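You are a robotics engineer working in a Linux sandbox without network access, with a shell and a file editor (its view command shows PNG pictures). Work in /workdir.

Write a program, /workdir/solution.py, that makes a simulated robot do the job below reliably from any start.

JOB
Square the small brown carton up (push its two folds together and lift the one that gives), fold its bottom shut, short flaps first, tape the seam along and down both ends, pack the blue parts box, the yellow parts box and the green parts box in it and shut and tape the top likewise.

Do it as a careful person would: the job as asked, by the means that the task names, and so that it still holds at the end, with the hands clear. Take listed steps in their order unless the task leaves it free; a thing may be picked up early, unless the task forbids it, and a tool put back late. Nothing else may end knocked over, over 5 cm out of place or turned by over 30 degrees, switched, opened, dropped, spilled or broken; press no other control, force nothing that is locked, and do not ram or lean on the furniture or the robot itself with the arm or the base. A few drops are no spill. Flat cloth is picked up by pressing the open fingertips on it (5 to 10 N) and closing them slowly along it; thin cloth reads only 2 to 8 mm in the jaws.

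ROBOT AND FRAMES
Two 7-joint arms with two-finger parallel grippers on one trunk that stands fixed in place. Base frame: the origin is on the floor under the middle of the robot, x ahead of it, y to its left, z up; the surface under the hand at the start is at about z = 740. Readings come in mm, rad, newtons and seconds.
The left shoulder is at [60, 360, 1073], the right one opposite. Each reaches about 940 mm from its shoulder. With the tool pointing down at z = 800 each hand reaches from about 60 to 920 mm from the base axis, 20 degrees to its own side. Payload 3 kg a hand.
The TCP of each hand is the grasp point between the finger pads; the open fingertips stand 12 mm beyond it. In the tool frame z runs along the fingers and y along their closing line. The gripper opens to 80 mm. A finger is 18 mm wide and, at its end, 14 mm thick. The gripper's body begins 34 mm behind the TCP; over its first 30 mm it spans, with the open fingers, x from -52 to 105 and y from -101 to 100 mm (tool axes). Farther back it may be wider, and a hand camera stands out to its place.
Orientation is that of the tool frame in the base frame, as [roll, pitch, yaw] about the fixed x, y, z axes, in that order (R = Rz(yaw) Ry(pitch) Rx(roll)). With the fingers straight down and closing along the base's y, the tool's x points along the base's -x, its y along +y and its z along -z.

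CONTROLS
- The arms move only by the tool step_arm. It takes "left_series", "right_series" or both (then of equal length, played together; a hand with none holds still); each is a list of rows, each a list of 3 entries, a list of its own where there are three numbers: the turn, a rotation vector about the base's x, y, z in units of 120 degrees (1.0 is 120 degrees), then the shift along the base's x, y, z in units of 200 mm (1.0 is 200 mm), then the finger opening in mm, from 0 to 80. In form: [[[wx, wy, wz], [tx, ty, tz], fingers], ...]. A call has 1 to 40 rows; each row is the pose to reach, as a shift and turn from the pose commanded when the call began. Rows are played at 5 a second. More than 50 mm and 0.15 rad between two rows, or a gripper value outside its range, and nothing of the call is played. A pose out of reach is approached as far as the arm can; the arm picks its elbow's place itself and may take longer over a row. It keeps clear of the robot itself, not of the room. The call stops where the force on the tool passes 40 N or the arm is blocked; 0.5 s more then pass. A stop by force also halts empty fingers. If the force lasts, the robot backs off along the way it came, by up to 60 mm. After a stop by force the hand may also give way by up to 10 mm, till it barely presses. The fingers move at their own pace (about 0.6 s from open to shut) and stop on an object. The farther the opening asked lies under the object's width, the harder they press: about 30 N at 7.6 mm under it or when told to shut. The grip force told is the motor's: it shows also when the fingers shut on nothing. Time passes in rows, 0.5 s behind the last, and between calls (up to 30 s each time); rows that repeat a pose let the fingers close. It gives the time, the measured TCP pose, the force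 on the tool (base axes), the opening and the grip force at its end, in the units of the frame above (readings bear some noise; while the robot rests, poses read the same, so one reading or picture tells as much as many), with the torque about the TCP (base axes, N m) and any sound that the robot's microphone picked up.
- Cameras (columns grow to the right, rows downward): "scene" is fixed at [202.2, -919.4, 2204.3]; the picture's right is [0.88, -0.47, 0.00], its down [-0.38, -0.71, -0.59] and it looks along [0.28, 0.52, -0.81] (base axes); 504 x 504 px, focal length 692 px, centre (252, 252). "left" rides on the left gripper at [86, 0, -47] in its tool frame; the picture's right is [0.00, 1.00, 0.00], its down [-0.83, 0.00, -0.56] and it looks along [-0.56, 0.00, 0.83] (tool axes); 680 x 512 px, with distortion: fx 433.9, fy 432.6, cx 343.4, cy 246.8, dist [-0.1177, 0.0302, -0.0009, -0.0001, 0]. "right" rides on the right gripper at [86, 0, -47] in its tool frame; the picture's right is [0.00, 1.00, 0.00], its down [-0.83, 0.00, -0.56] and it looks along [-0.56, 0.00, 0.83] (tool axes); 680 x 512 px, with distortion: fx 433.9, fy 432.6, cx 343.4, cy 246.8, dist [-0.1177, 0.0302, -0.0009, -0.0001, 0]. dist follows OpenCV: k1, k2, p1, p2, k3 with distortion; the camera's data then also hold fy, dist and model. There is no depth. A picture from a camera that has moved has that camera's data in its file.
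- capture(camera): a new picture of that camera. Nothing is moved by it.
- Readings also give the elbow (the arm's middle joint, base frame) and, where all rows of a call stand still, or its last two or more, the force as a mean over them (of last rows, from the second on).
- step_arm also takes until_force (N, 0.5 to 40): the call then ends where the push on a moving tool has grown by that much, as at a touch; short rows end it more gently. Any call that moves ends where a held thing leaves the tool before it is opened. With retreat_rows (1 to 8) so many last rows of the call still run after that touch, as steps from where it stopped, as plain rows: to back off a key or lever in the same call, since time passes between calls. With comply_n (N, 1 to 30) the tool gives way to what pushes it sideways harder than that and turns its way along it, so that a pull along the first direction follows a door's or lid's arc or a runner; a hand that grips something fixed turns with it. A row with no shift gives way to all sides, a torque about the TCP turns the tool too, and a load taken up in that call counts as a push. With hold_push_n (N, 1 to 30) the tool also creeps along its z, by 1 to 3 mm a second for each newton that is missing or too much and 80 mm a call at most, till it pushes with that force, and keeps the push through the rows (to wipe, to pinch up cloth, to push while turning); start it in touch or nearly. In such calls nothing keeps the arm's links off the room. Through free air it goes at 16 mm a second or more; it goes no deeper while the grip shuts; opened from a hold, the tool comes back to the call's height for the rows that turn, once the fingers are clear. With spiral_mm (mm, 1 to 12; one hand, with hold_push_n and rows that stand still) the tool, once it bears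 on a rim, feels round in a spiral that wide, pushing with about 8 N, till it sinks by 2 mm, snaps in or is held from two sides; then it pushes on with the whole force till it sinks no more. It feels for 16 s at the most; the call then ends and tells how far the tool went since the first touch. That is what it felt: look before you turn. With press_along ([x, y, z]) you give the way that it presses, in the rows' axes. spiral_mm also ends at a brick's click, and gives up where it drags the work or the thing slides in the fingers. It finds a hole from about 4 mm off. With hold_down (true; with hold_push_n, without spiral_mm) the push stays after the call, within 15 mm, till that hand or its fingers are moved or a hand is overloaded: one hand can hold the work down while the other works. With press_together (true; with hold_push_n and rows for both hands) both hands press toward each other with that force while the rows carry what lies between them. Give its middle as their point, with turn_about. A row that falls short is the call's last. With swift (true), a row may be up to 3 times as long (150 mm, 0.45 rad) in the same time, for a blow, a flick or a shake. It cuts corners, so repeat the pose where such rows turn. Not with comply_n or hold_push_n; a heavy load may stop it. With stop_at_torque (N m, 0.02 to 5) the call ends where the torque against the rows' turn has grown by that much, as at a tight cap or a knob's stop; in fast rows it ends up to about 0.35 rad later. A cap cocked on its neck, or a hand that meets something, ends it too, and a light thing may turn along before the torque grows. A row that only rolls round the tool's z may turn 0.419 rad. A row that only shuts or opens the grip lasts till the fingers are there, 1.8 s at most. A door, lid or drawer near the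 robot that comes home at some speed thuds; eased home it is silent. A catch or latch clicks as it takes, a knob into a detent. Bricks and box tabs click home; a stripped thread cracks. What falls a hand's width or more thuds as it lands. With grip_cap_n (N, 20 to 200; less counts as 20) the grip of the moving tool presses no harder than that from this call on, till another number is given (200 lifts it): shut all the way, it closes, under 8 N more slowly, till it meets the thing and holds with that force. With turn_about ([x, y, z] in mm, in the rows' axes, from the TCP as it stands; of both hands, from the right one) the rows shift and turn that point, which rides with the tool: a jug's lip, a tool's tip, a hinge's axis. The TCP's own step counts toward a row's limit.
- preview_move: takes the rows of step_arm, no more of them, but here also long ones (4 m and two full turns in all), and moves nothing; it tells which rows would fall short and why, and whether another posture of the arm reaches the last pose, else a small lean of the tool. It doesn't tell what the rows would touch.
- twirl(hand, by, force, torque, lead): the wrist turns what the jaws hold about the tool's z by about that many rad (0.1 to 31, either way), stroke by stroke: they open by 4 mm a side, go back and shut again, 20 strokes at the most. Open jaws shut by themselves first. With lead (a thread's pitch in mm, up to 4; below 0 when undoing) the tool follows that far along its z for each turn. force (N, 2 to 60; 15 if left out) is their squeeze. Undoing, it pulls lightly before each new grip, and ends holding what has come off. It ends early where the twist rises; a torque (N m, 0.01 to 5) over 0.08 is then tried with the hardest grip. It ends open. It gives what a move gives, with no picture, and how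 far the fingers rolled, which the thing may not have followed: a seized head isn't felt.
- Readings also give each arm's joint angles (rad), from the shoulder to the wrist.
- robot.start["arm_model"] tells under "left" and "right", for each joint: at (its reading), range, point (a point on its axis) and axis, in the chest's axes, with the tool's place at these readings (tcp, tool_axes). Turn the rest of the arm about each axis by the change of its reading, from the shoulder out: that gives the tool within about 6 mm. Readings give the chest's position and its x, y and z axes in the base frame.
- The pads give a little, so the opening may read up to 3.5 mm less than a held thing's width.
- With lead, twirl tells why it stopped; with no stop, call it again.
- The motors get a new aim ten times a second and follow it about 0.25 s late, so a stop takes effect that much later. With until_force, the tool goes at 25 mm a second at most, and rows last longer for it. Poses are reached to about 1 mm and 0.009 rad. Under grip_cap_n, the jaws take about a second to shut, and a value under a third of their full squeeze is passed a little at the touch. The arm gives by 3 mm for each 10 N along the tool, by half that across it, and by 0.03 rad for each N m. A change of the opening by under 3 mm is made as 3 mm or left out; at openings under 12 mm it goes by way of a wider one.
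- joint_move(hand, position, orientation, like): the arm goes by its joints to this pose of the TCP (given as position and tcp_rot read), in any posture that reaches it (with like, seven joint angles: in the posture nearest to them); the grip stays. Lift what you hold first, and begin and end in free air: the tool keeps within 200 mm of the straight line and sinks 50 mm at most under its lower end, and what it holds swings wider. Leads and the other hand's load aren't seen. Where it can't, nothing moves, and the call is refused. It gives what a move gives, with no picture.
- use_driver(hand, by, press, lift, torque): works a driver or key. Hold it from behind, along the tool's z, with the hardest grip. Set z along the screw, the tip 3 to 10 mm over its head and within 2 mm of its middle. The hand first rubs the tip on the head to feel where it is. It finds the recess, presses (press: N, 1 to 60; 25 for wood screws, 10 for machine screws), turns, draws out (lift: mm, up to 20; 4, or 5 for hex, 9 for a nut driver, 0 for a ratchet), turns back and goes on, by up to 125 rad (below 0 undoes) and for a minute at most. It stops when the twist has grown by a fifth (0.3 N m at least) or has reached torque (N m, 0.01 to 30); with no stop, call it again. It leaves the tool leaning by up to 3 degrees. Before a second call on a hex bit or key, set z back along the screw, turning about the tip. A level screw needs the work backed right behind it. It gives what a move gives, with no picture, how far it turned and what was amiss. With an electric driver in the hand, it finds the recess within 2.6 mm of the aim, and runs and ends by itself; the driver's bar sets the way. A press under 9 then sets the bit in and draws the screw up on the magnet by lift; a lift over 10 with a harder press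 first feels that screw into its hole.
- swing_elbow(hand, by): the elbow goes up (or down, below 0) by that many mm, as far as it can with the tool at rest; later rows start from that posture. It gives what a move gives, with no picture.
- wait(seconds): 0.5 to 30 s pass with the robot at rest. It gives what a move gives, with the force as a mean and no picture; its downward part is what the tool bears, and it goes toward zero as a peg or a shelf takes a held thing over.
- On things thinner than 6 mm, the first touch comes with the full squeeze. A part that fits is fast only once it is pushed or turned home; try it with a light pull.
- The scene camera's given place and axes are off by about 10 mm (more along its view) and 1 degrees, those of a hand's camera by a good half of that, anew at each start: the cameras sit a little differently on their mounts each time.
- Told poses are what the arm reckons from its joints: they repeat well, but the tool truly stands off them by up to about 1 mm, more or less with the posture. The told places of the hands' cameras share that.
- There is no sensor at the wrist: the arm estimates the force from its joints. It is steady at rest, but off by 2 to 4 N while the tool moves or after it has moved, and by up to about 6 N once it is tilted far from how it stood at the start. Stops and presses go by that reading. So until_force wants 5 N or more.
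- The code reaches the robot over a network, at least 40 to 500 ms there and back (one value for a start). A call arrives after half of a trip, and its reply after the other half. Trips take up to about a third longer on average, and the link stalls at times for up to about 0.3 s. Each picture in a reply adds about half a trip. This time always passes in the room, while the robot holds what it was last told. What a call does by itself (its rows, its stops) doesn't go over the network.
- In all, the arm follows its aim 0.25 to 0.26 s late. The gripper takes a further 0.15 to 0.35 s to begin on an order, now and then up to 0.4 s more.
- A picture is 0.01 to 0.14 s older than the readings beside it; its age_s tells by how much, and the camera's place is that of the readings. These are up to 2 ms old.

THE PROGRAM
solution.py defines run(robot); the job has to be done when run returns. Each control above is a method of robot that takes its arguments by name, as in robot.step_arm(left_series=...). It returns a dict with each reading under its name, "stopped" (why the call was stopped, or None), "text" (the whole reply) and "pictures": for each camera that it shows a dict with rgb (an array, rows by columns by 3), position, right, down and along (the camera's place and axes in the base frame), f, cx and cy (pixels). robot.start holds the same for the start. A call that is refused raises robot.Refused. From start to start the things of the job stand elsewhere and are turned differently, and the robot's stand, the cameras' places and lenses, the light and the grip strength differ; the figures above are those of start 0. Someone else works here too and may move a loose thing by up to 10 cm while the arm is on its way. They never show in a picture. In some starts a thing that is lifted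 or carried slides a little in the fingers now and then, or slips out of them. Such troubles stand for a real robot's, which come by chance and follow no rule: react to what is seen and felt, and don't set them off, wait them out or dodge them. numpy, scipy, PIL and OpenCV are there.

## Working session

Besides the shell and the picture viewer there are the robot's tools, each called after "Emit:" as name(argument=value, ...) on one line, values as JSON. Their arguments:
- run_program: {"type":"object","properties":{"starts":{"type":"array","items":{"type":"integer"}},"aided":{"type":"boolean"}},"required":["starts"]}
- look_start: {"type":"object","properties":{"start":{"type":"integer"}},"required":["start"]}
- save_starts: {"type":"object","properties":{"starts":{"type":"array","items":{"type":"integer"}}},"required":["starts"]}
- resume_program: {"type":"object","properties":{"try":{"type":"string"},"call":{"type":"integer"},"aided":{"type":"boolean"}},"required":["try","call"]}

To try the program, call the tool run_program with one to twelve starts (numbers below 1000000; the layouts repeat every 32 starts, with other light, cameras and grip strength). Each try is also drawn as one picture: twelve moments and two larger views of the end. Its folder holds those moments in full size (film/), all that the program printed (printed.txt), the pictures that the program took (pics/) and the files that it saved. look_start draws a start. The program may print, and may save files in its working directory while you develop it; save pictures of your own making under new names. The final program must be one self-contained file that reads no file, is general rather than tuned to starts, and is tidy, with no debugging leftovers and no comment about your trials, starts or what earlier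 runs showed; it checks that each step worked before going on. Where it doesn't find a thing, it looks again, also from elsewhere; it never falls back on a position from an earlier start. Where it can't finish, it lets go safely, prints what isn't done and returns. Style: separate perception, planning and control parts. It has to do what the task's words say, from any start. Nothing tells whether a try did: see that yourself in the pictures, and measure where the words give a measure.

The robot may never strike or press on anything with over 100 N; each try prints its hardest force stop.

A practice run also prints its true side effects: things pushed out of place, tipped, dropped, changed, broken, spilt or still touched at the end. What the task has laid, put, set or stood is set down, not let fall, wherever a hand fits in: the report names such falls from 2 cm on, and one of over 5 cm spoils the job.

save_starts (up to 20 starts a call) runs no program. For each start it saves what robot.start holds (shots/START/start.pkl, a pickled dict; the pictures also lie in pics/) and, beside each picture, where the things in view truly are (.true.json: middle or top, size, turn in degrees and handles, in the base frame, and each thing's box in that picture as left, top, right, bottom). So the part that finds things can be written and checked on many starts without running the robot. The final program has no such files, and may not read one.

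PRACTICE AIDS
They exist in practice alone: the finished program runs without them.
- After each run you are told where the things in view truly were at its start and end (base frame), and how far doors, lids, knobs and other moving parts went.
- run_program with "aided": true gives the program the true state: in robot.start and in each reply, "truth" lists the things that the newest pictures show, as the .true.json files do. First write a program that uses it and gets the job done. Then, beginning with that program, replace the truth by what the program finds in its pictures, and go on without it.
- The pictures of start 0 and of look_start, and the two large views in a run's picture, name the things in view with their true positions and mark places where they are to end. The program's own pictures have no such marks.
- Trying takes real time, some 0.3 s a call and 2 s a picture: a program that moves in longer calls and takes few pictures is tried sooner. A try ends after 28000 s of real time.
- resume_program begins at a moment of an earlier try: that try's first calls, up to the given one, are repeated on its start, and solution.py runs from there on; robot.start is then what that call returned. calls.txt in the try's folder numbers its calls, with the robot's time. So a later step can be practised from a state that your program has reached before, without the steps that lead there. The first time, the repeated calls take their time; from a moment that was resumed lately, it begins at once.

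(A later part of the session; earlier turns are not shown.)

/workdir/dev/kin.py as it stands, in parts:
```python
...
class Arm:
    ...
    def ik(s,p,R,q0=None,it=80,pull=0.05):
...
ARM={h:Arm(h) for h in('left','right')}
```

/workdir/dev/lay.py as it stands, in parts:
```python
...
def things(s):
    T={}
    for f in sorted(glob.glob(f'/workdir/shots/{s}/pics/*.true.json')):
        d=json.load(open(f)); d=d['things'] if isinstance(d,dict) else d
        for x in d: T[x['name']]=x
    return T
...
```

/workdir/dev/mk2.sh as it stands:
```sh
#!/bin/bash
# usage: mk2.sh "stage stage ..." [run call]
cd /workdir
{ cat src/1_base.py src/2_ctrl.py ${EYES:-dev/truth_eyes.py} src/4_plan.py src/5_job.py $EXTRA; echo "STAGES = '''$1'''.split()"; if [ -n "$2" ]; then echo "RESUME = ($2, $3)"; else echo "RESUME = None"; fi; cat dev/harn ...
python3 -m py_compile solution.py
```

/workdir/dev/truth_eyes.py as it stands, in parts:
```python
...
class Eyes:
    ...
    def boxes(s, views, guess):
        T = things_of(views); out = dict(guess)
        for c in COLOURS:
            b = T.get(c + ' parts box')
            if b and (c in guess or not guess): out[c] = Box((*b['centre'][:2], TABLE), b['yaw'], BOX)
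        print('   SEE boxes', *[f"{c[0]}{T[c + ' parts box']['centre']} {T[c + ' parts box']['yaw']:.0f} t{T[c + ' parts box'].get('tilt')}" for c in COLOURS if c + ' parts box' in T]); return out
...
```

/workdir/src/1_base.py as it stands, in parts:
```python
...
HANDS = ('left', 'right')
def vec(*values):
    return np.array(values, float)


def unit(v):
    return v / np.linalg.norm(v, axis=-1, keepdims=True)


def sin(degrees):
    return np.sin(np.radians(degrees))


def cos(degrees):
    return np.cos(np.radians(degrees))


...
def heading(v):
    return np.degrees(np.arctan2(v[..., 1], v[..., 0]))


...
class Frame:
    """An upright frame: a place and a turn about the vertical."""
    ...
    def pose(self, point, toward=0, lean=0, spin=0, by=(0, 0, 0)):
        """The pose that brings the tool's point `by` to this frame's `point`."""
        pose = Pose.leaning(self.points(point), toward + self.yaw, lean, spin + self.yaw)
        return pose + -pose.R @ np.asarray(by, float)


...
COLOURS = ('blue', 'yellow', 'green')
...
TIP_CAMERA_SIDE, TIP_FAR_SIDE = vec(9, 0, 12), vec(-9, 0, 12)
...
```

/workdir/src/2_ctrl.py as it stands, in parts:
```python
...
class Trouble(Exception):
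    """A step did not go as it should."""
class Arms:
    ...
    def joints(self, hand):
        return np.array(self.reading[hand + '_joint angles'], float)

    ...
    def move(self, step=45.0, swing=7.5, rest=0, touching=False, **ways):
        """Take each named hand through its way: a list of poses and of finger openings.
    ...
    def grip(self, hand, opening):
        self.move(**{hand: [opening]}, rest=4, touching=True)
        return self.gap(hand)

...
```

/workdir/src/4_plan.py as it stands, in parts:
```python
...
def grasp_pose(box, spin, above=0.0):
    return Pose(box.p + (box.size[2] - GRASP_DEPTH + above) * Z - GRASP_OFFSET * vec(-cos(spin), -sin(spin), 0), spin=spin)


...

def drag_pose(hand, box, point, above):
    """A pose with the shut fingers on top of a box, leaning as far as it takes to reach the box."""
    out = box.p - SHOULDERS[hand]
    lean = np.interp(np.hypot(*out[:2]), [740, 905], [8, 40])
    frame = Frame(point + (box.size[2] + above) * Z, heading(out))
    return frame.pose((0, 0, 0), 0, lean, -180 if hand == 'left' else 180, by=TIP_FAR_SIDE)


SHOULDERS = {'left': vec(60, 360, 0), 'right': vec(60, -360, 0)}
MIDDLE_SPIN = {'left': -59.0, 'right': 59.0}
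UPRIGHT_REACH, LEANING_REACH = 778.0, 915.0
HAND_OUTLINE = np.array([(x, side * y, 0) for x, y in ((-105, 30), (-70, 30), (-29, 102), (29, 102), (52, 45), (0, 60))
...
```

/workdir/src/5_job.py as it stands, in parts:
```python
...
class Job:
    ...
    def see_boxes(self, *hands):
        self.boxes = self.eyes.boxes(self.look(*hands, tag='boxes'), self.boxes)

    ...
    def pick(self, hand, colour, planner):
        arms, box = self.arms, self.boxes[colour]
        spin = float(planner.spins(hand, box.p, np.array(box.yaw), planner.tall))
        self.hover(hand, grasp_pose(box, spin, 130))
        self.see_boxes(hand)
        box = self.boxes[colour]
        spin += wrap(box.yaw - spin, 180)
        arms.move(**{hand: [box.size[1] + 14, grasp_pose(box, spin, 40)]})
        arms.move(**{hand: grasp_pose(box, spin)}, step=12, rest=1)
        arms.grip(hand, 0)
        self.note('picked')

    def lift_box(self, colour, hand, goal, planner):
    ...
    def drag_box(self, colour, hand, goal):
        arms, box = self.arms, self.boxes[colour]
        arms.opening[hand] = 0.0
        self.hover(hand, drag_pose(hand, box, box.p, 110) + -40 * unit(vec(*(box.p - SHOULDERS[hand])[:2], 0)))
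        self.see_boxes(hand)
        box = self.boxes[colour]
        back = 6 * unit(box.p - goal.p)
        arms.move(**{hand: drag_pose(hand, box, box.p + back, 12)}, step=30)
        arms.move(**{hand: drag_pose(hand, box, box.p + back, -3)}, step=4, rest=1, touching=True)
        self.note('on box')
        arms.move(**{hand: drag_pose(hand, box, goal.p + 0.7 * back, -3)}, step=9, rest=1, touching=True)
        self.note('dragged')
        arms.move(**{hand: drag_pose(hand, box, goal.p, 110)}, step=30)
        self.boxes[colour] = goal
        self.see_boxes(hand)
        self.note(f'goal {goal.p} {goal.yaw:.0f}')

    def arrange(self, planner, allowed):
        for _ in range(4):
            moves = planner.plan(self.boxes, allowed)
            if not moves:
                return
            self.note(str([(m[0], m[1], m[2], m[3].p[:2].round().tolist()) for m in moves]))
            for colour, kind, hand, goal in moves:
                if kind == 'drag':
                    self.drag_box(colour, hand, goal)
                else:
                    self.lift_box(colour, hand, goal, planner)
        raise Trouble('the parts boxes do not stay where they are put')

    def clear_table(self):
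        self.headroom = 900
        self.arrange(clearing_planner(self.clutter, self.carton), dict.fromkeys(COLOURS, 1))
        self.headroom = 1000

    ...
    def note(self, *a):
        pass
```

```bash
cd /workdir; cat dev/harness.py; cat dev/calib0.py; cat dev/mont.py dev/crop.py; sed -n 1,200p dev/base.py | head -60; ls runs | tail -8; ls shots/10 shots/10/pics
```

```text
class Counted:
    def __init__(s, robot, n): s.robot = robot; s.n = n
    def __getattr__(s, k):
        v = getattr(s.robot, k)
        if k in ('start', 'Refused') or not callable(v): return v
        def f(**kw):
            s.n += 1
            return v(**kw)
        return f
def note(job, tag, frame=None):
    a = job.arms; out = []
    for h in HANDS:
        R = np.eye(3) if frame is None else frame.R
        out.append(f"| {h[0]} lag{a.lag(h) @ R} F{a.force(h) @ R} g{a.gap(h):.1f}")
    if frame is not None: out.append(f"Mx{100 * (np.array(a.reading['right_moment']) @ R)[0]:.0f} j4={a.joints('right')[3]:.2f}")
    print(f'[{a.robot.n}]', tag, *out)
Job.note = note
def enc(v):
    if isinstance(v, Pose): return ('Pose', v.p, v.swing, v.spin)
    if isinstance(v, Box): return ('Box', v.p, v.yaw, v.size)
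    if isinstance(v, Frame): return ('Frame', v.p, v.yaw)
    if isinstance(v, dict): return {k: enc(x) for k, x in v.items()}
    return v
def dec(v):
    if isinstance(v, tuple) and v and isinstance(v[0], str) and v[0] in ('Pose', 'Frame', 'Box'): return globals()[v[0]](*v[1:])
    if isinstance(v, dict): return {k: dec(x) for k, x in v.items()}
    return v
def run(robot):
    hist = {}; first = 0; n = 0
    if RESUME:
        import glob
        hist = pickle.load(open(glob.glob(f'/workdir/runs/{RESUME[0]:03d}_*/state.pkl')[0], 'rb')); n = RESUME[1]
        first = max(i for i, v in hist.items() if v['n'] == n); hist = {i: v for i, v in hist.items() if i <= first}
    robot = Counted(robot, n); job = Job(robot)
    if RESUME:
        st = dec(hist[first]); job.arms.aim, job.arms.opening = st['aim'], st['opening']; job.__dict__.update(st['job']); job.eyes.__dict__.update(st['eyes'])
    for i, name in enumerate(STAGES + ['end']):
        if i < first: continue
        hist[i] = enc(dict(n=robot.n, aim=job.arms.aim, opening=dict(job.arms.opening), job={k: v for k, v in job.__dict__.items() if k not in ('arms', 'eyes')}, eyes={k: v for k, v in job.eyes.__dict__.items() if k != 'robot'}))
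        pickle.dump(hist, open('state.pkl', 'wb'))
        print(f"== {name} @{robot.n} t={job.arms.reading['t']:.0f}")
        if name == 'end': break
        try: eval('job.' + name + ('' if '(' in name else '()'))
        except Trouble as e:
            print('TROUBLE', e); job.note('at'); print({h: job.arms.measured(h).p for h in HANDS}); job.look('scene', tag='trouble'); break
        if type(robot.robot).__name__ == 'Fake': robot.robot.report(name)
import sys; sys.path.insert(0,'/workdir/dev')
from base import *
from scipy.optimize import least_squares
def axes(p): 
    R=np.column_stack([p['right'],p['down'],p['along']]); u,_,v=np.linalg.svd(R); return u@v
def norm_pts(pic,uv):
    K=np.array([[pic['f'],0,pic['cx']],[0,pic.get('fy',pic['f']),pic['cy']],[0,0,1]])
    n=cv2.undistortPointsIter(np.asarray(uv,float)[:,None],K,np.asarray(pic.get('dist',np.zeros(5)),float),None,None,(3,20,1e-9))[:,0]
    return np.c_[n,np.ones(len(n))]
def fixed(pic,x):
    R=axes(pic); q=dict(pic); q['position']=pic['position']+R@x[3:6]; R2=R@Rot.from_rotvec(x[:3]).as_matrix()
    q['right'],q['down'],q['along']=R2.T; return q
def calibrate(pics,verbose=True):
    sift=cv2.SIFT_create(1500,contrastThreshold=0.02); F=[]
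    for p in pics:
        g=cv2.cvtColor(p['rgb'],cv2.COLOR_RGB2GRAY); m=np.full(g.shape,255,np.uint8); m[370:,:215]=0; m[370:,505:]=0
        k,d=sift.detectAndCompute(g,m); F.append((norm_pts(p,[x.pt for x in k])if k else None,d))
    bf=cv2.BFMatcher(); I=[];J=[];a=[];c=[]
    for i in range(len(pics)):
        for j in range(i):
            if np.linalg.norm(pics[i]['position']-pics[j]['position'])<30: continue
            for m,n in bf.knnMatch(F[i][1],F[j][1],k=2):
                if m.distance<.7*n.distance: I.append(i);J.append(j);a.append(F[i][0][m.queryIdx]);c.append(F[j][0][m.trainIdx])
    I,J,a,c=map(np.array,(I,J,a,c)); Rs=np.array([axes(p) for p in pics]); Ps=np.array([p['position'] for p in pics])
    def res(x):
        dR=Rot.from_rotvec(x[:3]).as_matrix(); R=Rs@dR; P=Ps+Rs@x[3:6]
        u=np.einsum('nij,nj->ni',R[I],a); v=np.einsum('nij,nj->ni',R[J],c); t=P[J]-P[I]
        u/=np.linalg.norm(u,axis=1)[:,None]; v/=np.linalg.norm(v,axis=1)[:,None]
        n1=np.cross(t,u); n2=np.cross(t,v)
        return 434*np.sum(n1*v,1)/np.sqrt(np.sum(n1**2,1)+np.sum(n2**2,1))
    x=np.zeros(6); keep=np.abs(res(x))<15
    for sc in (3,1,.4):
        s=least_squares(lambda x:np.r_[res(x)[keep],x[:3]/.01*.3,x[3:]/5*.3],x,loss='cauchy',f_scale=sc,x_scale=[.01]*3+[5]*3); x=s.x
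    r=res(x)
    if verbose:
        print('n',len(r),'inl',(abs(r)<1).sum(),'med before',np.median(abs(res(np.zeros(6)))).round(2),'after',np.median(abs(r)).round(2),'rot deg',np.round(np.degrees(x[:3]),2).tolist(),'t',x[3:].round(2).tolist())
    return x
def tri(obs):
    Am=np.zeros((3,3));b=np.zeros(3)
    for pic,uv in obs:
        d=unit(ray(pic,uv)[0]); Pm=np.eye(3)-np.outer(d,d); Am+=Pm;b+=Pm@pic['position']
    x=np.linalg.solve(Am,b); return x,[float(np.linalg.norm(proj(p,x)-uv).round(1)) for p,uv in obs]
def load(run,n): return pickle.load(open(f'/workdir/runs/{run}/{n}.pkl','rb'))['pic']
if __name__=='__main__':
    print(cv2.__version__)
    names='g_top g_top3 g_front g_left g_left2 g_top4 g_right board'.split()
    pics=[load('004_start0',n) for n in names]
    t=time.time(); x=calibrate(pics); print(time.time()-t)
    calibrate(pics[:4]); calibrate(pics[4:]); calibrate(pics[::2])
    t,f,l,l2,r=[fixed(load('004_start0',n),x) for n in('g_top','g_front','g_left','g_left2','g_right')]
    print('hub',tri([(t,(264,302)),(f,(272,248)),(l,(454,218)),(l2,(433,198)),(r,(548,362))]))
    print('roller',tri([(t,(211,431)),(f,(246,290)),(l,(541,255)),(l2,(580,228))]))
    print('plate',tri([(t,(284,193)),(f,(275,162)),(l,(366,154)),(l2,(320,145)),(r,(421,412))]))
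    print('carton corners',onz(t,[(432,37),(423,374)],753.5))
import sys
from PIL import Image, ImageDraw
# usage: mont.py out cols scale files...
out,cols,sc=sys.argv[1],int(sys.argv[2]),float(sys.argv[3])
fs=sys.argv[4:]
ims=[Image.open(f).convert('RGB') for f in fs]
w=int(max(m.width for m in ims)*sc);h=int(max(m.height for m in ims)*sc)
W=Image.new('RGB',(w*cols,h*((len(ims)+cols-1)//cols)))
for i,(m,f) in enumerate(zip(ims,fs)):
    m=m.resize((int(m.width*sc),int(m.height*sc)),Image.LANCZOS)
    d=ImageDraw.Draw(m); t=f.split('/')[-1][:-4]; d.rectangle((0,0,6*len(t)+4,12),fill='black'); d.text((2,0),t,fill='yellow')
    W.paste(m,((i%cols)*w,(i//cols)*h))
W.save(out)
import cv2,numpy as np,sys
x0,y0,x1,y1=map(int,sys.argv[1].split(',')); fs=sys.argv[2:]; k=min(3,1500/len(fs)/(x1-x0))
cv2.imwrite('/tmp/m.png',np.hstack([cv2.resize(cv2.imread(n)[y0:y1,x0:x1],None,fx=k,fy=k,interpolation=cv2.INTER_CUBIC) for n in fs]))
import time, pickle, os
import numpy as np
import cv2
from scipy.spatial.transform import Rotation as Rot
np.set_printoptions(precision=1, suppress=True, linewidth=160)
A = lambda *a: np.array(a, float)
X, Y, Z = np.eye(3)
def unit(v):
    v = np.asarray(v, float); return v / np.linalg.norm(v)
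def rot(axis, deg):
    return Rot.from_rotvec(unit(axis) * np.radians(deg)).as_matrix()
def tool(z, x):
    z = unit(z); x = np.asarray(x, float); x = unit(x - z * (x @ z))
    return np.column_stack([x, np.cross(z, x), z])
DOWN = tool(-Z, -X)
CAM_P = A(86, 0, -47)
CAM_R = np.column_stack([A(0, 1, 0), unit([-0.8268, 0, -0.5625]), unit([-0.5625, 0, 0.8268])])
def cam_pose(eye, target, down):
    al = unit(np.asarray(target, float) - eye); d = np.asarray(down, float); d = unit(d - al * (d @ al))
    Rc = np.column_stack([np.cross(d, al), d, al])
    R = Rc @ CAM_R.T
    return np.asarray(eye, float) - R @ CAM_P, R

class Counted:
    def __init__(s, robot, n): s.robot = robot; s.n = n
    def __getattr__(s, k):
        v = getattr(s.robot, k)
        if k in ('start', 'Refused') or not callable(v): return v
        def f(**kw):
            s.n += 1
            return v(**kw)
        return f
class Bot:
    def __init__(s, robot, n0=0, src=None):
        s.r = Counted(robot, n0); s.last = robot.start
        s.cmd = {h: s.meas(h) for h in ('left', 'right')}
        s.gap = {h: (80.0 if s.last[h + '_finger_gap'] > 78 else (0.0 if s.last[h+'_finger_force'] > 5 else s.last[h + '_finger_gap'])) for h in ('left', 'right')}
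        s.hist = {}
        if src and os.path.exists(f'/workdir/runs/{src}/state.pkl'):
            s.hist = {k: v for k, v in pickle.load(open(f'/workdir/runs/{src}/state.pkl', 'rb')).items() if k <= n0}
            if s.hist: s.cmd, s.gap = map(dict, s.hist[max(s.hist)])
    def keep(s):
        s.hist[s.r.n] = (dict(s.cmd), dict(s.gap)); pickle.dump(s.hist, open('state.pkl', 'wb'))
    def meas(s, h):
        return np.array(s.last[h + '_position'], float), Rot.from_euler('xyz', s.last[h + '_tcp_rot']).as_matrix()
    def F(s, h): return np.array(s.last[h + '_contact_force'])
    def play(s, paths, **kw):
        """paths: hand -> list of (p,R,gap)"""
        n = len(next(iter(paths.values())))
        for i in range(0, n, 40):
            a = {}
            for h, path in paths.items():
                p0, R0 = s.cmd[h]
                a[h + '_series'] = [[list(map(float, Rot.from_matrix(R @ R0.T).as_rotvec() / np.radians(120))), list(map(float, (p - p0) / 200)), float(g)] for p, R, g in path[i:i + 40]]
            t0 = time.time()
            s.last = s.r.step_arm(**a, **kw)
            short = [f'{k}: {v}' for k, v in s.last.items() if 'out of reach' in k]
            if short and not s.last['stopped']: s.last['stopped'] = 'short ' + str(short)
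            ex = [f'{k}: {v}' for k, v in s.last.items() if not (k.startswith(('left_', 'right_', 'chest')) or 'joints allow' in k or 'out of reach' in k or k.startswith('stop') or k in ('heard', 't', 'text', 'pictures', 'truth', 'stopped'))]
            if ex: print('  extra', ex)
037_start10
038_start10
039_start10
040_start10
041_start10
042_start10
043_start10
044_start10
shots/10:
pics
start.pkl

shots/10/pics:
000_left.json
000_left.png
000_left.true.json
000_right.json
000_right.png
000_right.true.json
000_scene.json
000_scene.png
000_scene.true.json
```

```bash
cd /workdir; dev/mk2.sh "$(cat dev/ALL)"; wc -l solution.py
```

```text
976 solution.py
```

```bash
cd /workdir; python3 - <<'E'
s=open('dev/harness.py').read()
s=s.replace("""print(f"== {name} @{robot.n} t={job.arms.reading['t']:.0f}")""","""print(f"== {name} @{robot.n} t={job.arms.reading['t']:.0f}", *[job.arms.joints(h) for h in HANDS])""")
open('dev/harness.py','w').write(s)
E
dev/mk2.sh "$(cat dev/ALL)"
```

```text
(no output)
```

Emit:
run_program(starts=[10], aided=true)

```text
start 10: the program ran to its end; ended at 73 s after 42 calls; force stops 0; side effects: none; picture: runs/045_start10/film.png
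truly, at the start (base frame, mm): small brown carton middle [730.0, -100.0, 742.0], turned -90.0 degrees; blue parts box middle [915.0, 106.0, 760.0], turned 109.0 degrees; small brown carton inside top [685.0, -100.0, 828.0], turned -90.0 degrees; yellow parts box middle [658.0, 217.0, 760.0], turned 137.0 degrees; green parts box middle [815.0, 119.0, 760.0], turned 89.0 degrees; small brown carton back bottom flap middle [636.0, -270.0, 752.0], turned to 0.0 degrees (shut 90.0, open 0.0); small brown carton right bottom flap middle [640.0, -305.0, 745.0], turned to -0.0 degrees (shut 90.0, open 0.0); small brown carton back wall middle [730.0, -270.0, 752.0], turned to 178.0 degrees (shut 90.0, open 0.0); small brown carton right wall middle [730.0, -305.0, 745.0], turned to 2.0 degrees (shut 90.0, open 0.0); small brown carton front bottom flap middle [636.0, -100.0, 742.0], turned to 0.0 degrees (shut 90.0, open 0.0); small brown carton left bottom flap middle [640.0, -65.0, 749.0], turned to 0.0 degrees (shut 90.0, open 0.0); red button middle [640.0, 380.0, 746.0], turned -90.0 degrees; small brown carton back top flap middle [824.0, -270.0, 752.0], turned to 0.0 degrees (shut 90.0, open 0.0); small brown carton right top flap middle [820.0, -305.0, 745.0], turned to -0.0 degrees (shut 90.0, open 0.0); cream shaft socket middle [633.0, 459.0, 750.0], turned -80.0 degrees; small brown carton left wall middle [730.0, -65.0, 749.0], turned to 2.0 degrees (shut 90.0, open 0.0)
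truly, at the end (base frame, mm): small brown carton middle [730.0, -100.0, 742.0], turned -90.0 degrees; blue parts box middle [915.0, 106.0, 760.0], turned 109.0 degrees; small brown carton inside top [685.0, -100.0, 828.0], turned -90.0 degrees; yellow parts box middle [649.0, 313.0, 760.0], turned 139.0 degrees; green parts box middle [624.0, 160.0, 760.0], turned 89.0 degrees; small brown carton left top flap middle [820.0, -65.0, 749.0], turned to 0.0 degrees (shut 90.0, open 0.0); small brown carton front top flap middle [824.0, -100.0, 742.0], turned to 0.0 degrees (shut 90.0, open 0.0); small brown carton left wall middle [730.0, -65.0, 749.0], turned to 2.0 degrees (shut 90.0, open 0.0); leaflet middle [1024.0, -185.0, 873.0], turned -90.0 degrees; small brown carton left bottom flap middle [640.0, -65.0, 749.0], turned to 0.0 degrees (shut 90.0, open 0.0); small brown carton front bottom flap middle [636.0, -100.0, 742.0], turned to 0.0 degrees (shut 90.0, open 0.0); small brown carton back top flap middle [824.0, -270.0, 752.0], turned to 0.0 degrees (shut 90.0, open 0.0); small brown carton right bottom flap middle [640.0, -305.0, 745.0], turned to -0.0 degrees (shut 90.0, open 0.0); small brown carton back bottom flap middle [636.0, -270.0, 752.0], turned to 0.0 degrees (shut 90.0, open 0.0); leaflet middle [1024.0, 515.0, 873.0], turned -90.0 degrees; small brown carton back wall middle [730.0, -270.0, 752.0], turned to 178.0 degrees (shut 90.0, open 0.0)
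truly, parts that move: small brown carton back bottom flap turns from 90 (shut) to 0 (open) degrees: 0 at the start, 0 to 0 on the way, 0 at the end; small brown carton right bottom flap turns from 90 (shut) to 0 (open) degrees: -0 at the start, -0 to -0 on the way, -0 at the end; small brown carton back wall turns from 90 (shut) to 0 (open) degrees: 178 at the start, 178 to 178 on the way, 178 at the end; small brown carton right wall turns from 90 (shut) to 0 (open) degrees: 2 at the start, 2 to 2 on the way, 2 at the end; small brown carton front bottom flap turns from 90 (shut) to 0 (open) degrees: 0 at the start, 0 to 0 on the way, 0 at the end; small brown carton left bottom flap turns from 90 (shut) to 0 (open) degrees: 0 at the start, 0 to 0 on the way, 0 at the end; small brown carton back top flap turns from 90 (shut) to 0 (open) degrees: 0 at the start, 0 to 0 on the way, 0 at the end; small brown carton right top flap turns from 90 (shut) to 0 (open) degrees: -0 at the start, -0 to -0 on the way, -0 at the end
== survey @0 t=0 [ 0.1 -0.1  0.   2.2  0.   1.   0.1] [ 0.1  0.   0.1  2.3 -0.   0.8  0.2]
   SEE flat [ 730. -100.  740.] 0.0 lw=2 rw=2
   SEE gun [ 718.8 -543.   769. ] 5.0 
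   SEE boxes b[915.0, 106.0, 760.0] 109 t0 y[658.0, 217.0, 760.0] 137 t0 g[815.0, 119.0, 760.0] 89 t0
== clear_table @18 t=19 [ 0.3  0.2  0.1  2.  -0.6  0.4 -2.2] [-0.1  0.1  0.2  2.2 -0.2  0.2 -2.8]
[18] [(np.str_('yellow'), 'lift', 'left', [824.0, 270.0]), (np.str_('green'), 'drag', 'left', [620.0, 162.0]), (np.str_('blue'), 'drag', 'left', [740.0, 126.0])] | l lag[0. 0. 0.] F[ 1.9  2.2 -1.9] g80.0 | r lag[0. 0. 0.] F[ 0.6  1.4 -0.6] g80.0
   SEE boxes b[915.0, 106.0, 760.0] 109 t0 y[658.0, 217.0, 760.0] 137 t0 g[815.0, 119.0, 760.0] 89 t0
[24] picked | l lag[ 0.3 -0.2  0. ] F[ 0.2 -0.9 -1.2] g0.0 | r lag[0.2 0.2 0. ] F[ 1.1  2.  -0.6] g80.0
[27] set | l lag[-0.5 -0.7 -1.6] F[0.  1.1 0.4] g0.0 | r lag[0.3 0.2 0. ] F[ 0.6  2.4 -1. ] g80.0
   SEE boxes b[915.0, 106.0, 760.0] 109 t0 y[649.0, 313.0, 760.0] 139 t0 g[815.0, 119.0, 760.0] 89 t0
   SEE boxes b[915.0, 106.0, 760.0] 109 t0 y[649.0, 313.0, 760.0] 139 t0 g[815.0, 119.0, 760.0] 89 t0
[34] on box | l lag[1.  0.6 2.4] F[-0.7  2.4  3.4] g0.0 | r lag[0.1 0.2 0.1] F[-0.5  0.9 -0.3] g80.0
[35] dragged | l lag[ 1.8 -0.2  2.3] F[2.3 1.4 4.7] g0.0 | r lag[0.2 0.2 0. ] F[-0.1  1.1 -0.4] g80.0
   SEE boxes b[915.0, 106.0, 760.0] 109 t0 y[649.0, 313.0, 760.0] 139 t0 g[624.0, 160.0, 760.0] 89 t0
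[37] goal [620. 162. 740.] 89 | l lag[0. 0. 0.] F[ 1.7  0.9 -2.3] g0.0 | r lag[0.4 0.3 0. ] F[-0.8  1.8 -0.6] g80.0
   SEE boxes b[915.0, 106.0, 760.0] 109 t0 y[649.0, 313.0, 760.0] 139 t0 g[624.0, 160.0, 760.0] 89 t0
TROUBLE a move was halted (left hand out of reach, approached as far as the arm can: row 4 (row 4: the arm is stretched; short by 5.0 mm and 0.0 rad))
[41] at | l lag[0. 0. 0.] F[ 1.4  0.5 -2.2] g0.0 | r lag[0.2 0.2 0. ] F[ 0.1  1.5 -0.9] g80.0
{'left': array([919. , 105.6, 797.2]), 'right': array([ 479.9, -480. , 1079.5])}
```

```bash
cd /workdir; cat runs/045_start10/calls.txt | sed -n 17,44p | cut -c1-220; ls runs/045_start10; python3 dev/mont.py /tmp/m.png 3 0.7 runs/045_start10/v02[0-9]*.png runs/045_start10/v03[0-9]*.png
```

```text
17 19.4 s capture
18 19.8 s capture
19 29.1 s step_arm
20 34.0 s step_arm
21 34.2 s capture
22 35.8 s step_arm
23 37.5 s step_arm
24 40.1 s step_arm
25 42.8 s step_arm
26 43.0 s capture
27 44.9 s step_arm
28 47.2 s step_arm
29 48.5 s step_arm
30 48.7 s capture
31 56.0 s step_arm
32 56.2 s capture
33 57.9 s step_arm
34 59.6 s step_arm
35 65.1 s step_arm
36 66.6 s step_arm
37 66.8 s capture
38 69.3 s step_arm
39 69.5 s capture
40 71.4 s step_arm
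41 73.0 s step_arm
42 73.2 s capture
calls.txt
film
film.png
pics
printed.txt
solution.py
state.pkl
v002_survey_l.pkl
v002_survey_l.png
v003_survey_r.pkl
v003_survey_r.png
v005_survey_l.pkl
v005_survey_l.png
v006_survey_r.pkl
v006_survey_r.png
v008_survey_l.pkl
v008_survey_l.png
v009_survey_r.pkl
v009_survey_r.png
v011_survey_l.pkl
v011_survey_l.png
v012_survey_r.pkl
v012_survey_r.png
v014_survey_l.pkl
v014_survey_l.png
v015_survey_r.pkl
v015_survey_r.png
v017_survey_l.pkl
v017_survey_l.png
v018_survey_r.pkl
v018_survey_r.png
v021_boxes_l.pkl
v021_boxes_l.png
v026_held_l.pkl
v026_held_l.png
v030_boxes_l.pkl
v030_boxes_l.png
v032_boxes_l.pkl
v032_boxes_l.png
v037_boxes_l.pkl
v037_boxes_l.png
v039_boxes_l.pkl
v039_boxes_l.png
v042_trouble_s.pkl
v042_trouble_s.png
```

View /tmp/m.png

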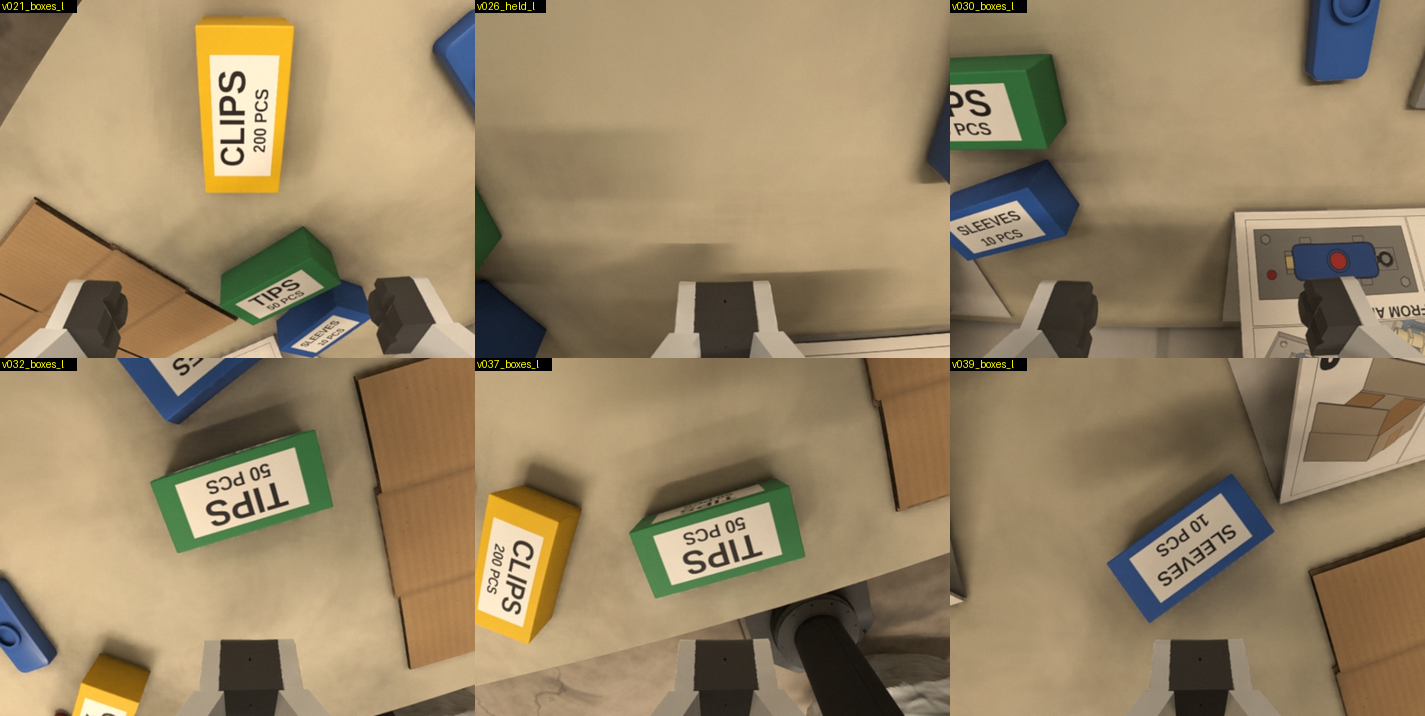

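```bash
cd /workdir; cat dev/kin.py dev/fake.py dev/plantest.py dev/lay.py
```

```text
# offline arm model
import numpy as np, pickle
from scipy.spatial.transform import Rotation as Rot
M = pickle.load(open('/workdir/shots/0/start.pkl','rb'))['arm_model']
CH = np.array([0,0,1073.])
def rv(a,t):
    K=np.array([[0,-a[2],a[1]],[a[2],0,-a[0]],[-a[1],a[0],0]]); return np.eye(3)+np.sin(t)*K+(1-np.cos(t))*K@K
class Arm:
    def __init__(s,h):
        m=M[h]; s.h=h; s.at=np.array(m['at']); s.rg=np.array(m['range']); s.pt=np.array(m['point'])+CH; s.ax=np.array(m['axis']); s.ax/=np.linalg.norm(s.ax,axis=1)[:,None]
        s.tcp=np.array(m['tcp'])+CH; s.R=np.array(m['tool_axes']).T
    def fk(s,q,full=False):
        R=np.eye(3); t=np.zeros(3); P=[];W=[]
        for i in range(7):
            P.append(R@s.pt[i]+t); W.append(R@s.ax[i])
            Ri=rv(s.ax[i],q[i]-s.at[i]); t=t+R@(s.pt[i]-Ri@s.pt[i]); R=R@Ri
        p=R@s.tcp+t
        return (p,R@s.R,np.array(P),np.array(W)) if full else (p,R@s.R)
    def ik(s,p,R,q0=None,it=80,pull=0.05):
        q=np.array(s.at if q0 is None else q0,float); lo=s.rg[:,0]+.02; hi=s.rg[:,1]-.02; hi=hi.copy(); lo=lo.copy(); lo[3]=0.49
        for k in range(it):
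            pp,RR,P,W=s.fk(q,True)
            e=np.r_[(p-pp)/300,Rot.from_matrix(R@RR.T).as_rotvec()]
            if np.linalg.norm(e)<1e-3 and k>3: break
            J=np.vstack([np.cross(W,pp-P).T/300,W.T])
            n=np.linalg.norm(e)
            if n>.3: e=e*.3/n
            act=np.ones(7,bool)
            for _ in range(3):
                Ja=J*act
                Jp=Ja.T@np.linalg.inv(Ja@Ja.T+1e-3*np.eye(6))
                mid=(lo+hi)/2; u=(q-mid)/((hi-lo)/2)
                dq=Jp@e+(np.eye(7)-Jp@Ja)@(-pull*u**5*act if k<it*0.6 else np.zeros(7))
                bad=((q+dq>hi)|(q+dq<lo))&act
                if not bad.any(): break
                act&=~bad
            q=np.clip(q+dq,lo,hi)
        pp,RR=s.fk(q)
        return q,np.linalg.norm(p-pp),Rot.from_matrix(R@RR.T).magnitude()
    def best(s,p,R,n=12,seed=0):
        rng=np.random.default_rng(seed); out=[]
        for i in range(n):
            q0=s.at if i==0 else np.clip(s.at+rng.normal(size=7)*np.array([.8,.6,1,.5,1.2,.7,1.5]),s.rg[:,0]+.1,s.rg[:,1]-.1)
            q,e,a=s.ik(p,R,q0)
            if e<1.5 and a<.01:
                m=np.min(np.minimum(q-s.rg[:,0],s.rg[:,1]-q)); out.append((m,q))
        out.sort(key=lambda x:-x[0]); return out
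ARM={h:Arm(h) for h in('left','right')}
# offline stand-in for the robot: min-norm IK only
import sys,pickle; sys.path.insert(0,'/workdir/dev')
import numpy as np
from scipy.spatial.transform import Rotation as Rot
from kin import ARM
def solve(a,q,p,R):
    lo=a.rg[:,0].copy(); hi=a.rg[:,1]; lo[3]=0.47
    for k in range(25):
        pp,RR,P,W=a.fk(q,True); e=np.r_[(p-pp)/300,Rot.from_matrix(R@RR.T).as_rotvec()]
        if np.linalg.norm(e)<5e-4: break
        J=np.vstack([np.cross(W,pp-P).T/300,W.T]); act=np.ones(7,bool)
        for _ in range(3):
            Ja=J*act; dq=Ja.T@np.linalg.solve(Ja@Ja.T+2e-4*np.eye(6),e)
            bad=((q+dq>hi)|(q+dq<lo))&act
            if not bad.any(): break
            act&=~bad
        q=np.clip(q+dq*min(1,.3/(1e-9+np.abs(dq).max())),lo,hi)
    return q,np.linalg.norm(e[:3])*300,np.linalg.norm(e[3:]),np.minimum(q-lo,hi-q)
class Fake:
    class Refused(Exception): pass
    def __init__(s,start=10):
        st=pickle.load(open(f'/workdir/shots/{start}/start.pkl','rb')); s.start=st; s.q={h:np.array(st[h+'_joint angles']) for h in ARM}
        s.c={h:(np.array(st[h+'_position']),Rot.from_euler('xyz',st[h+'_tcp_rot']).as_matrix()) for h in ARM}; s.g={h:80. for h in ARM}; s.reset(); s.rows=0; s.calls=0
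    def reset(s): s.worst={h:(9,0) for h in ARM}; s.jump={h:0 for h in ARM}; s.fail={h:0 for h in ARM}
    def report(s,tag):
        print(f'{tag:14s}',*[f"{h[0]}: m{s.worst[h][0]:.2f}@j{s.worst[h][1]+1} dq{s.jump[h]:.2f} {'FAIL%.0f'%s.fail[h] if s.fail[h] else ''} {np.round(s.q[h],1).tolist()}" for h in ARM if s.worst[h][0]<9]); s.reset()
    def step_arm(s,**kw):
        s.calls+=1; n=0
        for h in ARM:
            rows=kw.get(h+'_series')
            if not rows: continue
            n=len(rows); assert n<=40
            p0,R0=s.c[h]; pp,Rp=p0,R0
            for w,t,g in rows:
                p=p0+200*np.array(t); R=Rot.from_rotvec(np.radians(120)*np.array(w)).as_matrix()@R0
                assert np.linalg.norm(p-pp)<=50 and Rot.from_matrix(R@Rp.T).magnitude()<=.15,(np.linalg.norm(p-pp),Rot.from_matrix(R@Rp.T).magnitude())
                q,e,an,m=solve(ARM[h],s.q[h],p,R); s.jump[h]=max(s.jump[h],np.abs(q-s.q[h]).max()); s.q[h]=q
                if m.min()<s.worst[h][0]: s.worst[h]=(m.min(),m.argmin())
                if e>2 or an>.02: s.fail[h]=max(s.fail[h],e+an*300)
                pp,Rp=p,R
            s.c[h]=(p,R); s.g[h]=g
        s.rows+=n+2.5
        r={'stopped':None,'t':s.rows/5}
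        for h in ARM: r.update({h+'_position':s.c[h][0],h+'_tcp_rot':Rot.from_matrix(s.c[h][1]).as_euler('xyz'),h+'_contact_force':[0,0,0],h+'_moment':[0,0,0],h+'_finger_force':30,h+'_finger_gap':s.g[h],h+'_joint angles':s.q[h]})
        return r
import sys,time; sys.path.insert(0,'/workdir/dev')
for f in ('1_base','2_ctrl','4_plan'): exec(open(f'/workdir/src/{f}.py').read())
from lay import things
S=0.42; W,H=400,225; im=np.full((H*8,W*4,3),255,np.uint8); COL=dict(blue=(255,0,0),yellow=(0,190,220),green=(0,150,0))
rng=np.random.default_rng(int(sys.argv[1]) if len(sys.argv)>1 else 0)
for s in range(32):
    T=things(s); o=np.array([(s%4)*W,(s//4)*H]); px=lambda p:(o+np.array([(480-p[1])*S,(1030-p[0])*S])).astype(int)
    poly=lambda P,col,t=1:cv2.polylines(im,[np.array([px(p) for p in P])],True,col,t)
    c=T['small brown carton']; flat=Frame((*c['centre'][:2],740),c['yaw']+90)
    boxes={k:Box((*T[k+' parts box']['centre'][:2],740),T[k+' parts box']['yaw'],BOX) for k in COLOURS}
    sh=380-[380,T.get('red button',{'centre':[0,380]})['centre'][1]][1]
    outl=[Frame((640,380-sh,0),0).points(rectangle(11,11)),Frame((760,360-sh,0),5).points(rectangle(48,21)),Frame((640,480-sh,0),0).points(rectangle(200,60))]
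    clutter=Room(outl).distance==0
    for P in outl[:2]: poly(P,(100,100,100))
    poly(drawn_near(flat).points(rectangle(138,(0,120))),(40,90,140)); poly(station(0).points(rectangle(86,122)),(255,180,255)); cv2.rectangle(im,o,o+(W,H),(0,0,0))
    for k,b in boxes.items(): poly(b.outline(),COL[k])
    t=time.time(); line=f'{s:2d} '
    def do(planner,allowed,thick):
        global line
        for n in range(4):
            plan=planner.plan(boxes,allowed)
            if not plan: return
            for k,kind,hand,b in plan:
                line+=f'{k[0]}:{kind[0]}{hand[0]} '
                b=Box(b.p+np.r_[rng.normal(0,2,2),0],b.yaw+rng.normal(0,5 if kind=='drag' else 1),b.size)
                cv2.line(im,px(boxes[k].p),px(b.p),COL[k]); boxes[k]=b
                if thick: poly(b.outline(),COL[k],2)
            line+='. '
        line+='LOOP '
    try:
        do(clearing_planner(clutter,flat),dict.fromkeys(COLOURS,1),True); line+='| '
        for k in COLOURS: do(packing_planner(clutter,station(0)),{k:0},False); del boxes[k]; line+='/ '
    except Trouble as e: line+='FAIL'
    print(line,f'{time.time()-t:.1f}s',flush=True); cv2.putText(im,str(s),o+(3,14),0,.5,(0,0,0))
cv2.imwrite('/tmp/m.png',im)
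import json,glob,numpy as np,cv2
def things(s):
    T={}
    for f in sorted(glob.glob(f'/workdir/shots/{s}/pics/*.true.json')):
        d=json.load(open(f)); d=d['things'] if isinstance(d,dict) else d
        for x in d: T[x['name']]=x
    return T
if __name__=='__main__':
  S=0.2; W,H=270,130; im=np.full((H*8,W*4,3),255,np.uint8)
  for s in range(32):
    T=things(s); o=np.array([(s%4)*W,(s//4)*H])
    px=lambda p:(o+np.array([(550-p[1])*S,(1080-p[0])*S])).astype(int)
    def rect(c,yaw,a0,a1,b0,b1,col):
        e=np.array([np.cos(np.radians(yaw)),np.sin(np.radians(yaw))]); n=np.array([-e[1],e[0]])
        cv2.polylines(im,[np.array([px(np.array(c[:2])+a*e+b*n) for a,b in((a0,b0),(a1,b0),(a1,b1),(a0,b1))])],True,col,1)
    cv2.line(im,px((548,550)),px((548,-620)),(0,0,0)); cv2.line(im,px((548,0)),px((500,0)),(0,0,0))
    c=T.get('small brown carton'); line=f'{s:2d} '
    if c: rect(c['centre'],c['yaw'],-120,290,-136,136,(40,90,140)); line+=f"C{c['centre'][:2]} {c['yaw']} "
    for n,col in(('blue',(255,0,0)),('yellow',(0,190,220)),('green',(0,150,0))):
        b=T.get(n+' parts box')
        if b: rect(b['centre'],b['yaw'],-55,55,-26,26,col); line+=f"{n[0]}{b['centre'][:2]} "
    for n,x in T.items():
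        if 'gun' in n: cv2.circle(im,px(x['centre']),8,(0,0,255)); line+=f"GUN{x['centre']} {x['yaw']} {x.get('handles')}"
        elif 'carton' not in n and 'parts box' not in n and 'centre' in x: cv2.circle(im,px(x['centre']),2,(100,100,100))
    cv2.putText(im,str(s),o+(3,12),0,.4,(0,0,0)); print(line.replace('.0',''))
  cv2.imwrite('/tmp/m.png',im)
```

```bash
cd /workdir; cat > /tmp/r.py <<'E'
import sys; sys.path.insert(0,'/workdir/dev')
for f in ('1_base','2_ctrl','4_plan'): exec(open(f'/workdir/src/{f}.py').read())
from kin import ARM
from lay import things
a=ARM['left']
for z in (780,800,830,890):
    out=[]
    for lean in (0,8,20,30,40,45,50):
        q=None; lo,hi=700,1000
        while hi-lo>2:
            r=(lo+hi)/2
            fr=Frame(vec(60+r*cos(-16),360+r*sin(-16),z),-16); p=fr.pose((0,0,0),0,lean,-180,by=TIP_FAR_SIDE)
            qq,e,an=a.ik(p.p,p.R,np.array([0,.6,0,1.2,0,.9,-2.8]),it=150)
            if e<.6 and an<.003: lo=r
            else: hi=r
        out.append((lean,round(lo)))
    print(z,out)
far=[]
for s in range(32):
    T=things(s)
    d=sorted([(round(min(np.linalg.norm((np.array(T[k+' parts box']['centre'])-SHOULDERS[h])[:2]) for h in HANDS)),k,T[k+' parts box']['centre'][:2],T[k+' parts box']['yaw']) for k in COLOURS])
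    far.append(d[-1])
print(sorted(far)[-10:])
E
python3 /tmp/r.py
```

```text
780 [(0, 795), (8, 823), (20, 859), (30, 883), (40, 899), (45, 903), (50, 905)]
800 [(0, 796), (8, 825), (20, 862), (30, 886), (40, 904), (45, 909), (50, 911)]
830 [(0, 798), (8, 828), (20, 865), (30, 891), (40, 910), (45, 916), (50, 919)]
890 [(0, 797), (8, 828), (20, 869), (30, 897), (40, 918), (45, 925), (50, 931)]
[(869, 'green', [865.0, 33.0], 97.0), (871, 'green', [875.0, 53.0], 87.0), (872, 'green', [919.0, 209.0], 142.0), (874, 'green', [871.0, -33.0], -85.0), (874, 'green', [907.0, 146.0], 83.0), (877, 'green', [903.0, 117.0], -11.0), (885, 'green', [895.0, 66.0], -42.0), (886, 'green', [874.0, -10.0], -101.0), (886, 'yellow', [906.0, -98.0], 19.0), (892, 'blue', [915.0, 106.0], 109.0)]
```

```bash
cd /workdir; python3 - <<'E'
s=open('src/4_plan.py').read()
old=s[s.index('def drag_pose'):s.index('SHOULDERS = ')]
new='''def drag_pose(hand, box, point, above):
    """A pose with the shut fingers on top of a box that is taken to `point`, leaning as far as it takes to reach the box."""
    out = (box.p - SHOULDERS[hand])[:2]
    lean, nearer = np.interp(np.hypot(*out), [740, 880], [8, 42]), np.clip(np.hypot(*out) - 876, 0, 19)
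    frame = Frame(point + (box.size[2] + above) * Z, heading(out))
    return frame.pose((-nearer, 0, 0), 0, lean, -180 if hand == 'left' else 180, by=TIP_FAR_SIDE)


'''
s=s.replace(old,new).replace('UPRIGHT_REACH, LEANING_REACH = 778.0, 915.0','UPRIGHT_REACH, LEANING_REACH = 778.0, 912.0')
open('src/4_plan.py','w').write(s)
s=open('src/5_job.py').read()
s=s.replace("""        back = 6 * unit(box.p - goal.p)
        arms.move(**{hand: drag_pose(hand, box, box.p + back, 12)}, step=30)
        arms.move(**{hand: drag_pose(hand, box, box.p + back, -3)}, step=4, rest=1, touching=True)
        self.note('on box')
        arms.move(**{hand: drag_pose(hand, box, goal.p + 0.7 * back, -3)}, step=9, rest=1, touching=True)
""","""        arms.move(**{hand: drag_pose(hand, box, box.p, 12)}, step=30)
        self.see_boxes(hand)
        if np.linalg.norm(self.boxes[colour].p - box.p) > 8:
            raise Trouble('moved')
        arms.move(**{hand: drag_pose(hand, box, box.p, -3)}, step=4, rest=1, touching=True)
        self.note('on box')
        arms.move(**{hand: drag_pose(hand, box, goal.p + 3 * unit(goal.p - box.p), -3)}, step=9, rest=1, touching=True)
""")
s=s.replace("""        arms.move(**{hand: grasp_pose(box, spin)}, step=12, rest=1)
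        arms.grip(hand, 0)
""","""        self.see_boxes(hand)
        if np.linalg.norm(self.boxes[colour].p - box.p) > 4:
            raise Trouble('moved')
        arms.move(**{hand: grasp_pose(box, spin)}, step=12, rest=1)
        if abs(arms.grip(hand, 0) - box.size[1]) > 5:
            arms.grip(hand, box.size[1] + 14)
            raise Trouble('missed')
""")
s=s.replace("""            for colour, kind, hand, goal in moves:
                if kind == 'drag':
                    self.drag_box(colour, hand, goal)
                else:
                    self.lift_box(colour, hand, goal, planner)
""","""            try:
                for colour, kind, hand, goal in moves:
                    if kind == 'drag':
                        self.drag_box(colour, hand, goal)
                    else:
                        self.lift_box(colour, hand, goal, planner)
            except Trouble as trouble:
                self.note(str(trouble))
                self.arms.move(**{hand: self.arms.aim[hand] + 150 * Z})
                self.see_boxes(hand)
""")
open('src/5_job.py','w').write(s)
E
dev/mk2.sh "$(cat dev/ALL)"
```

```text
(no output)
```

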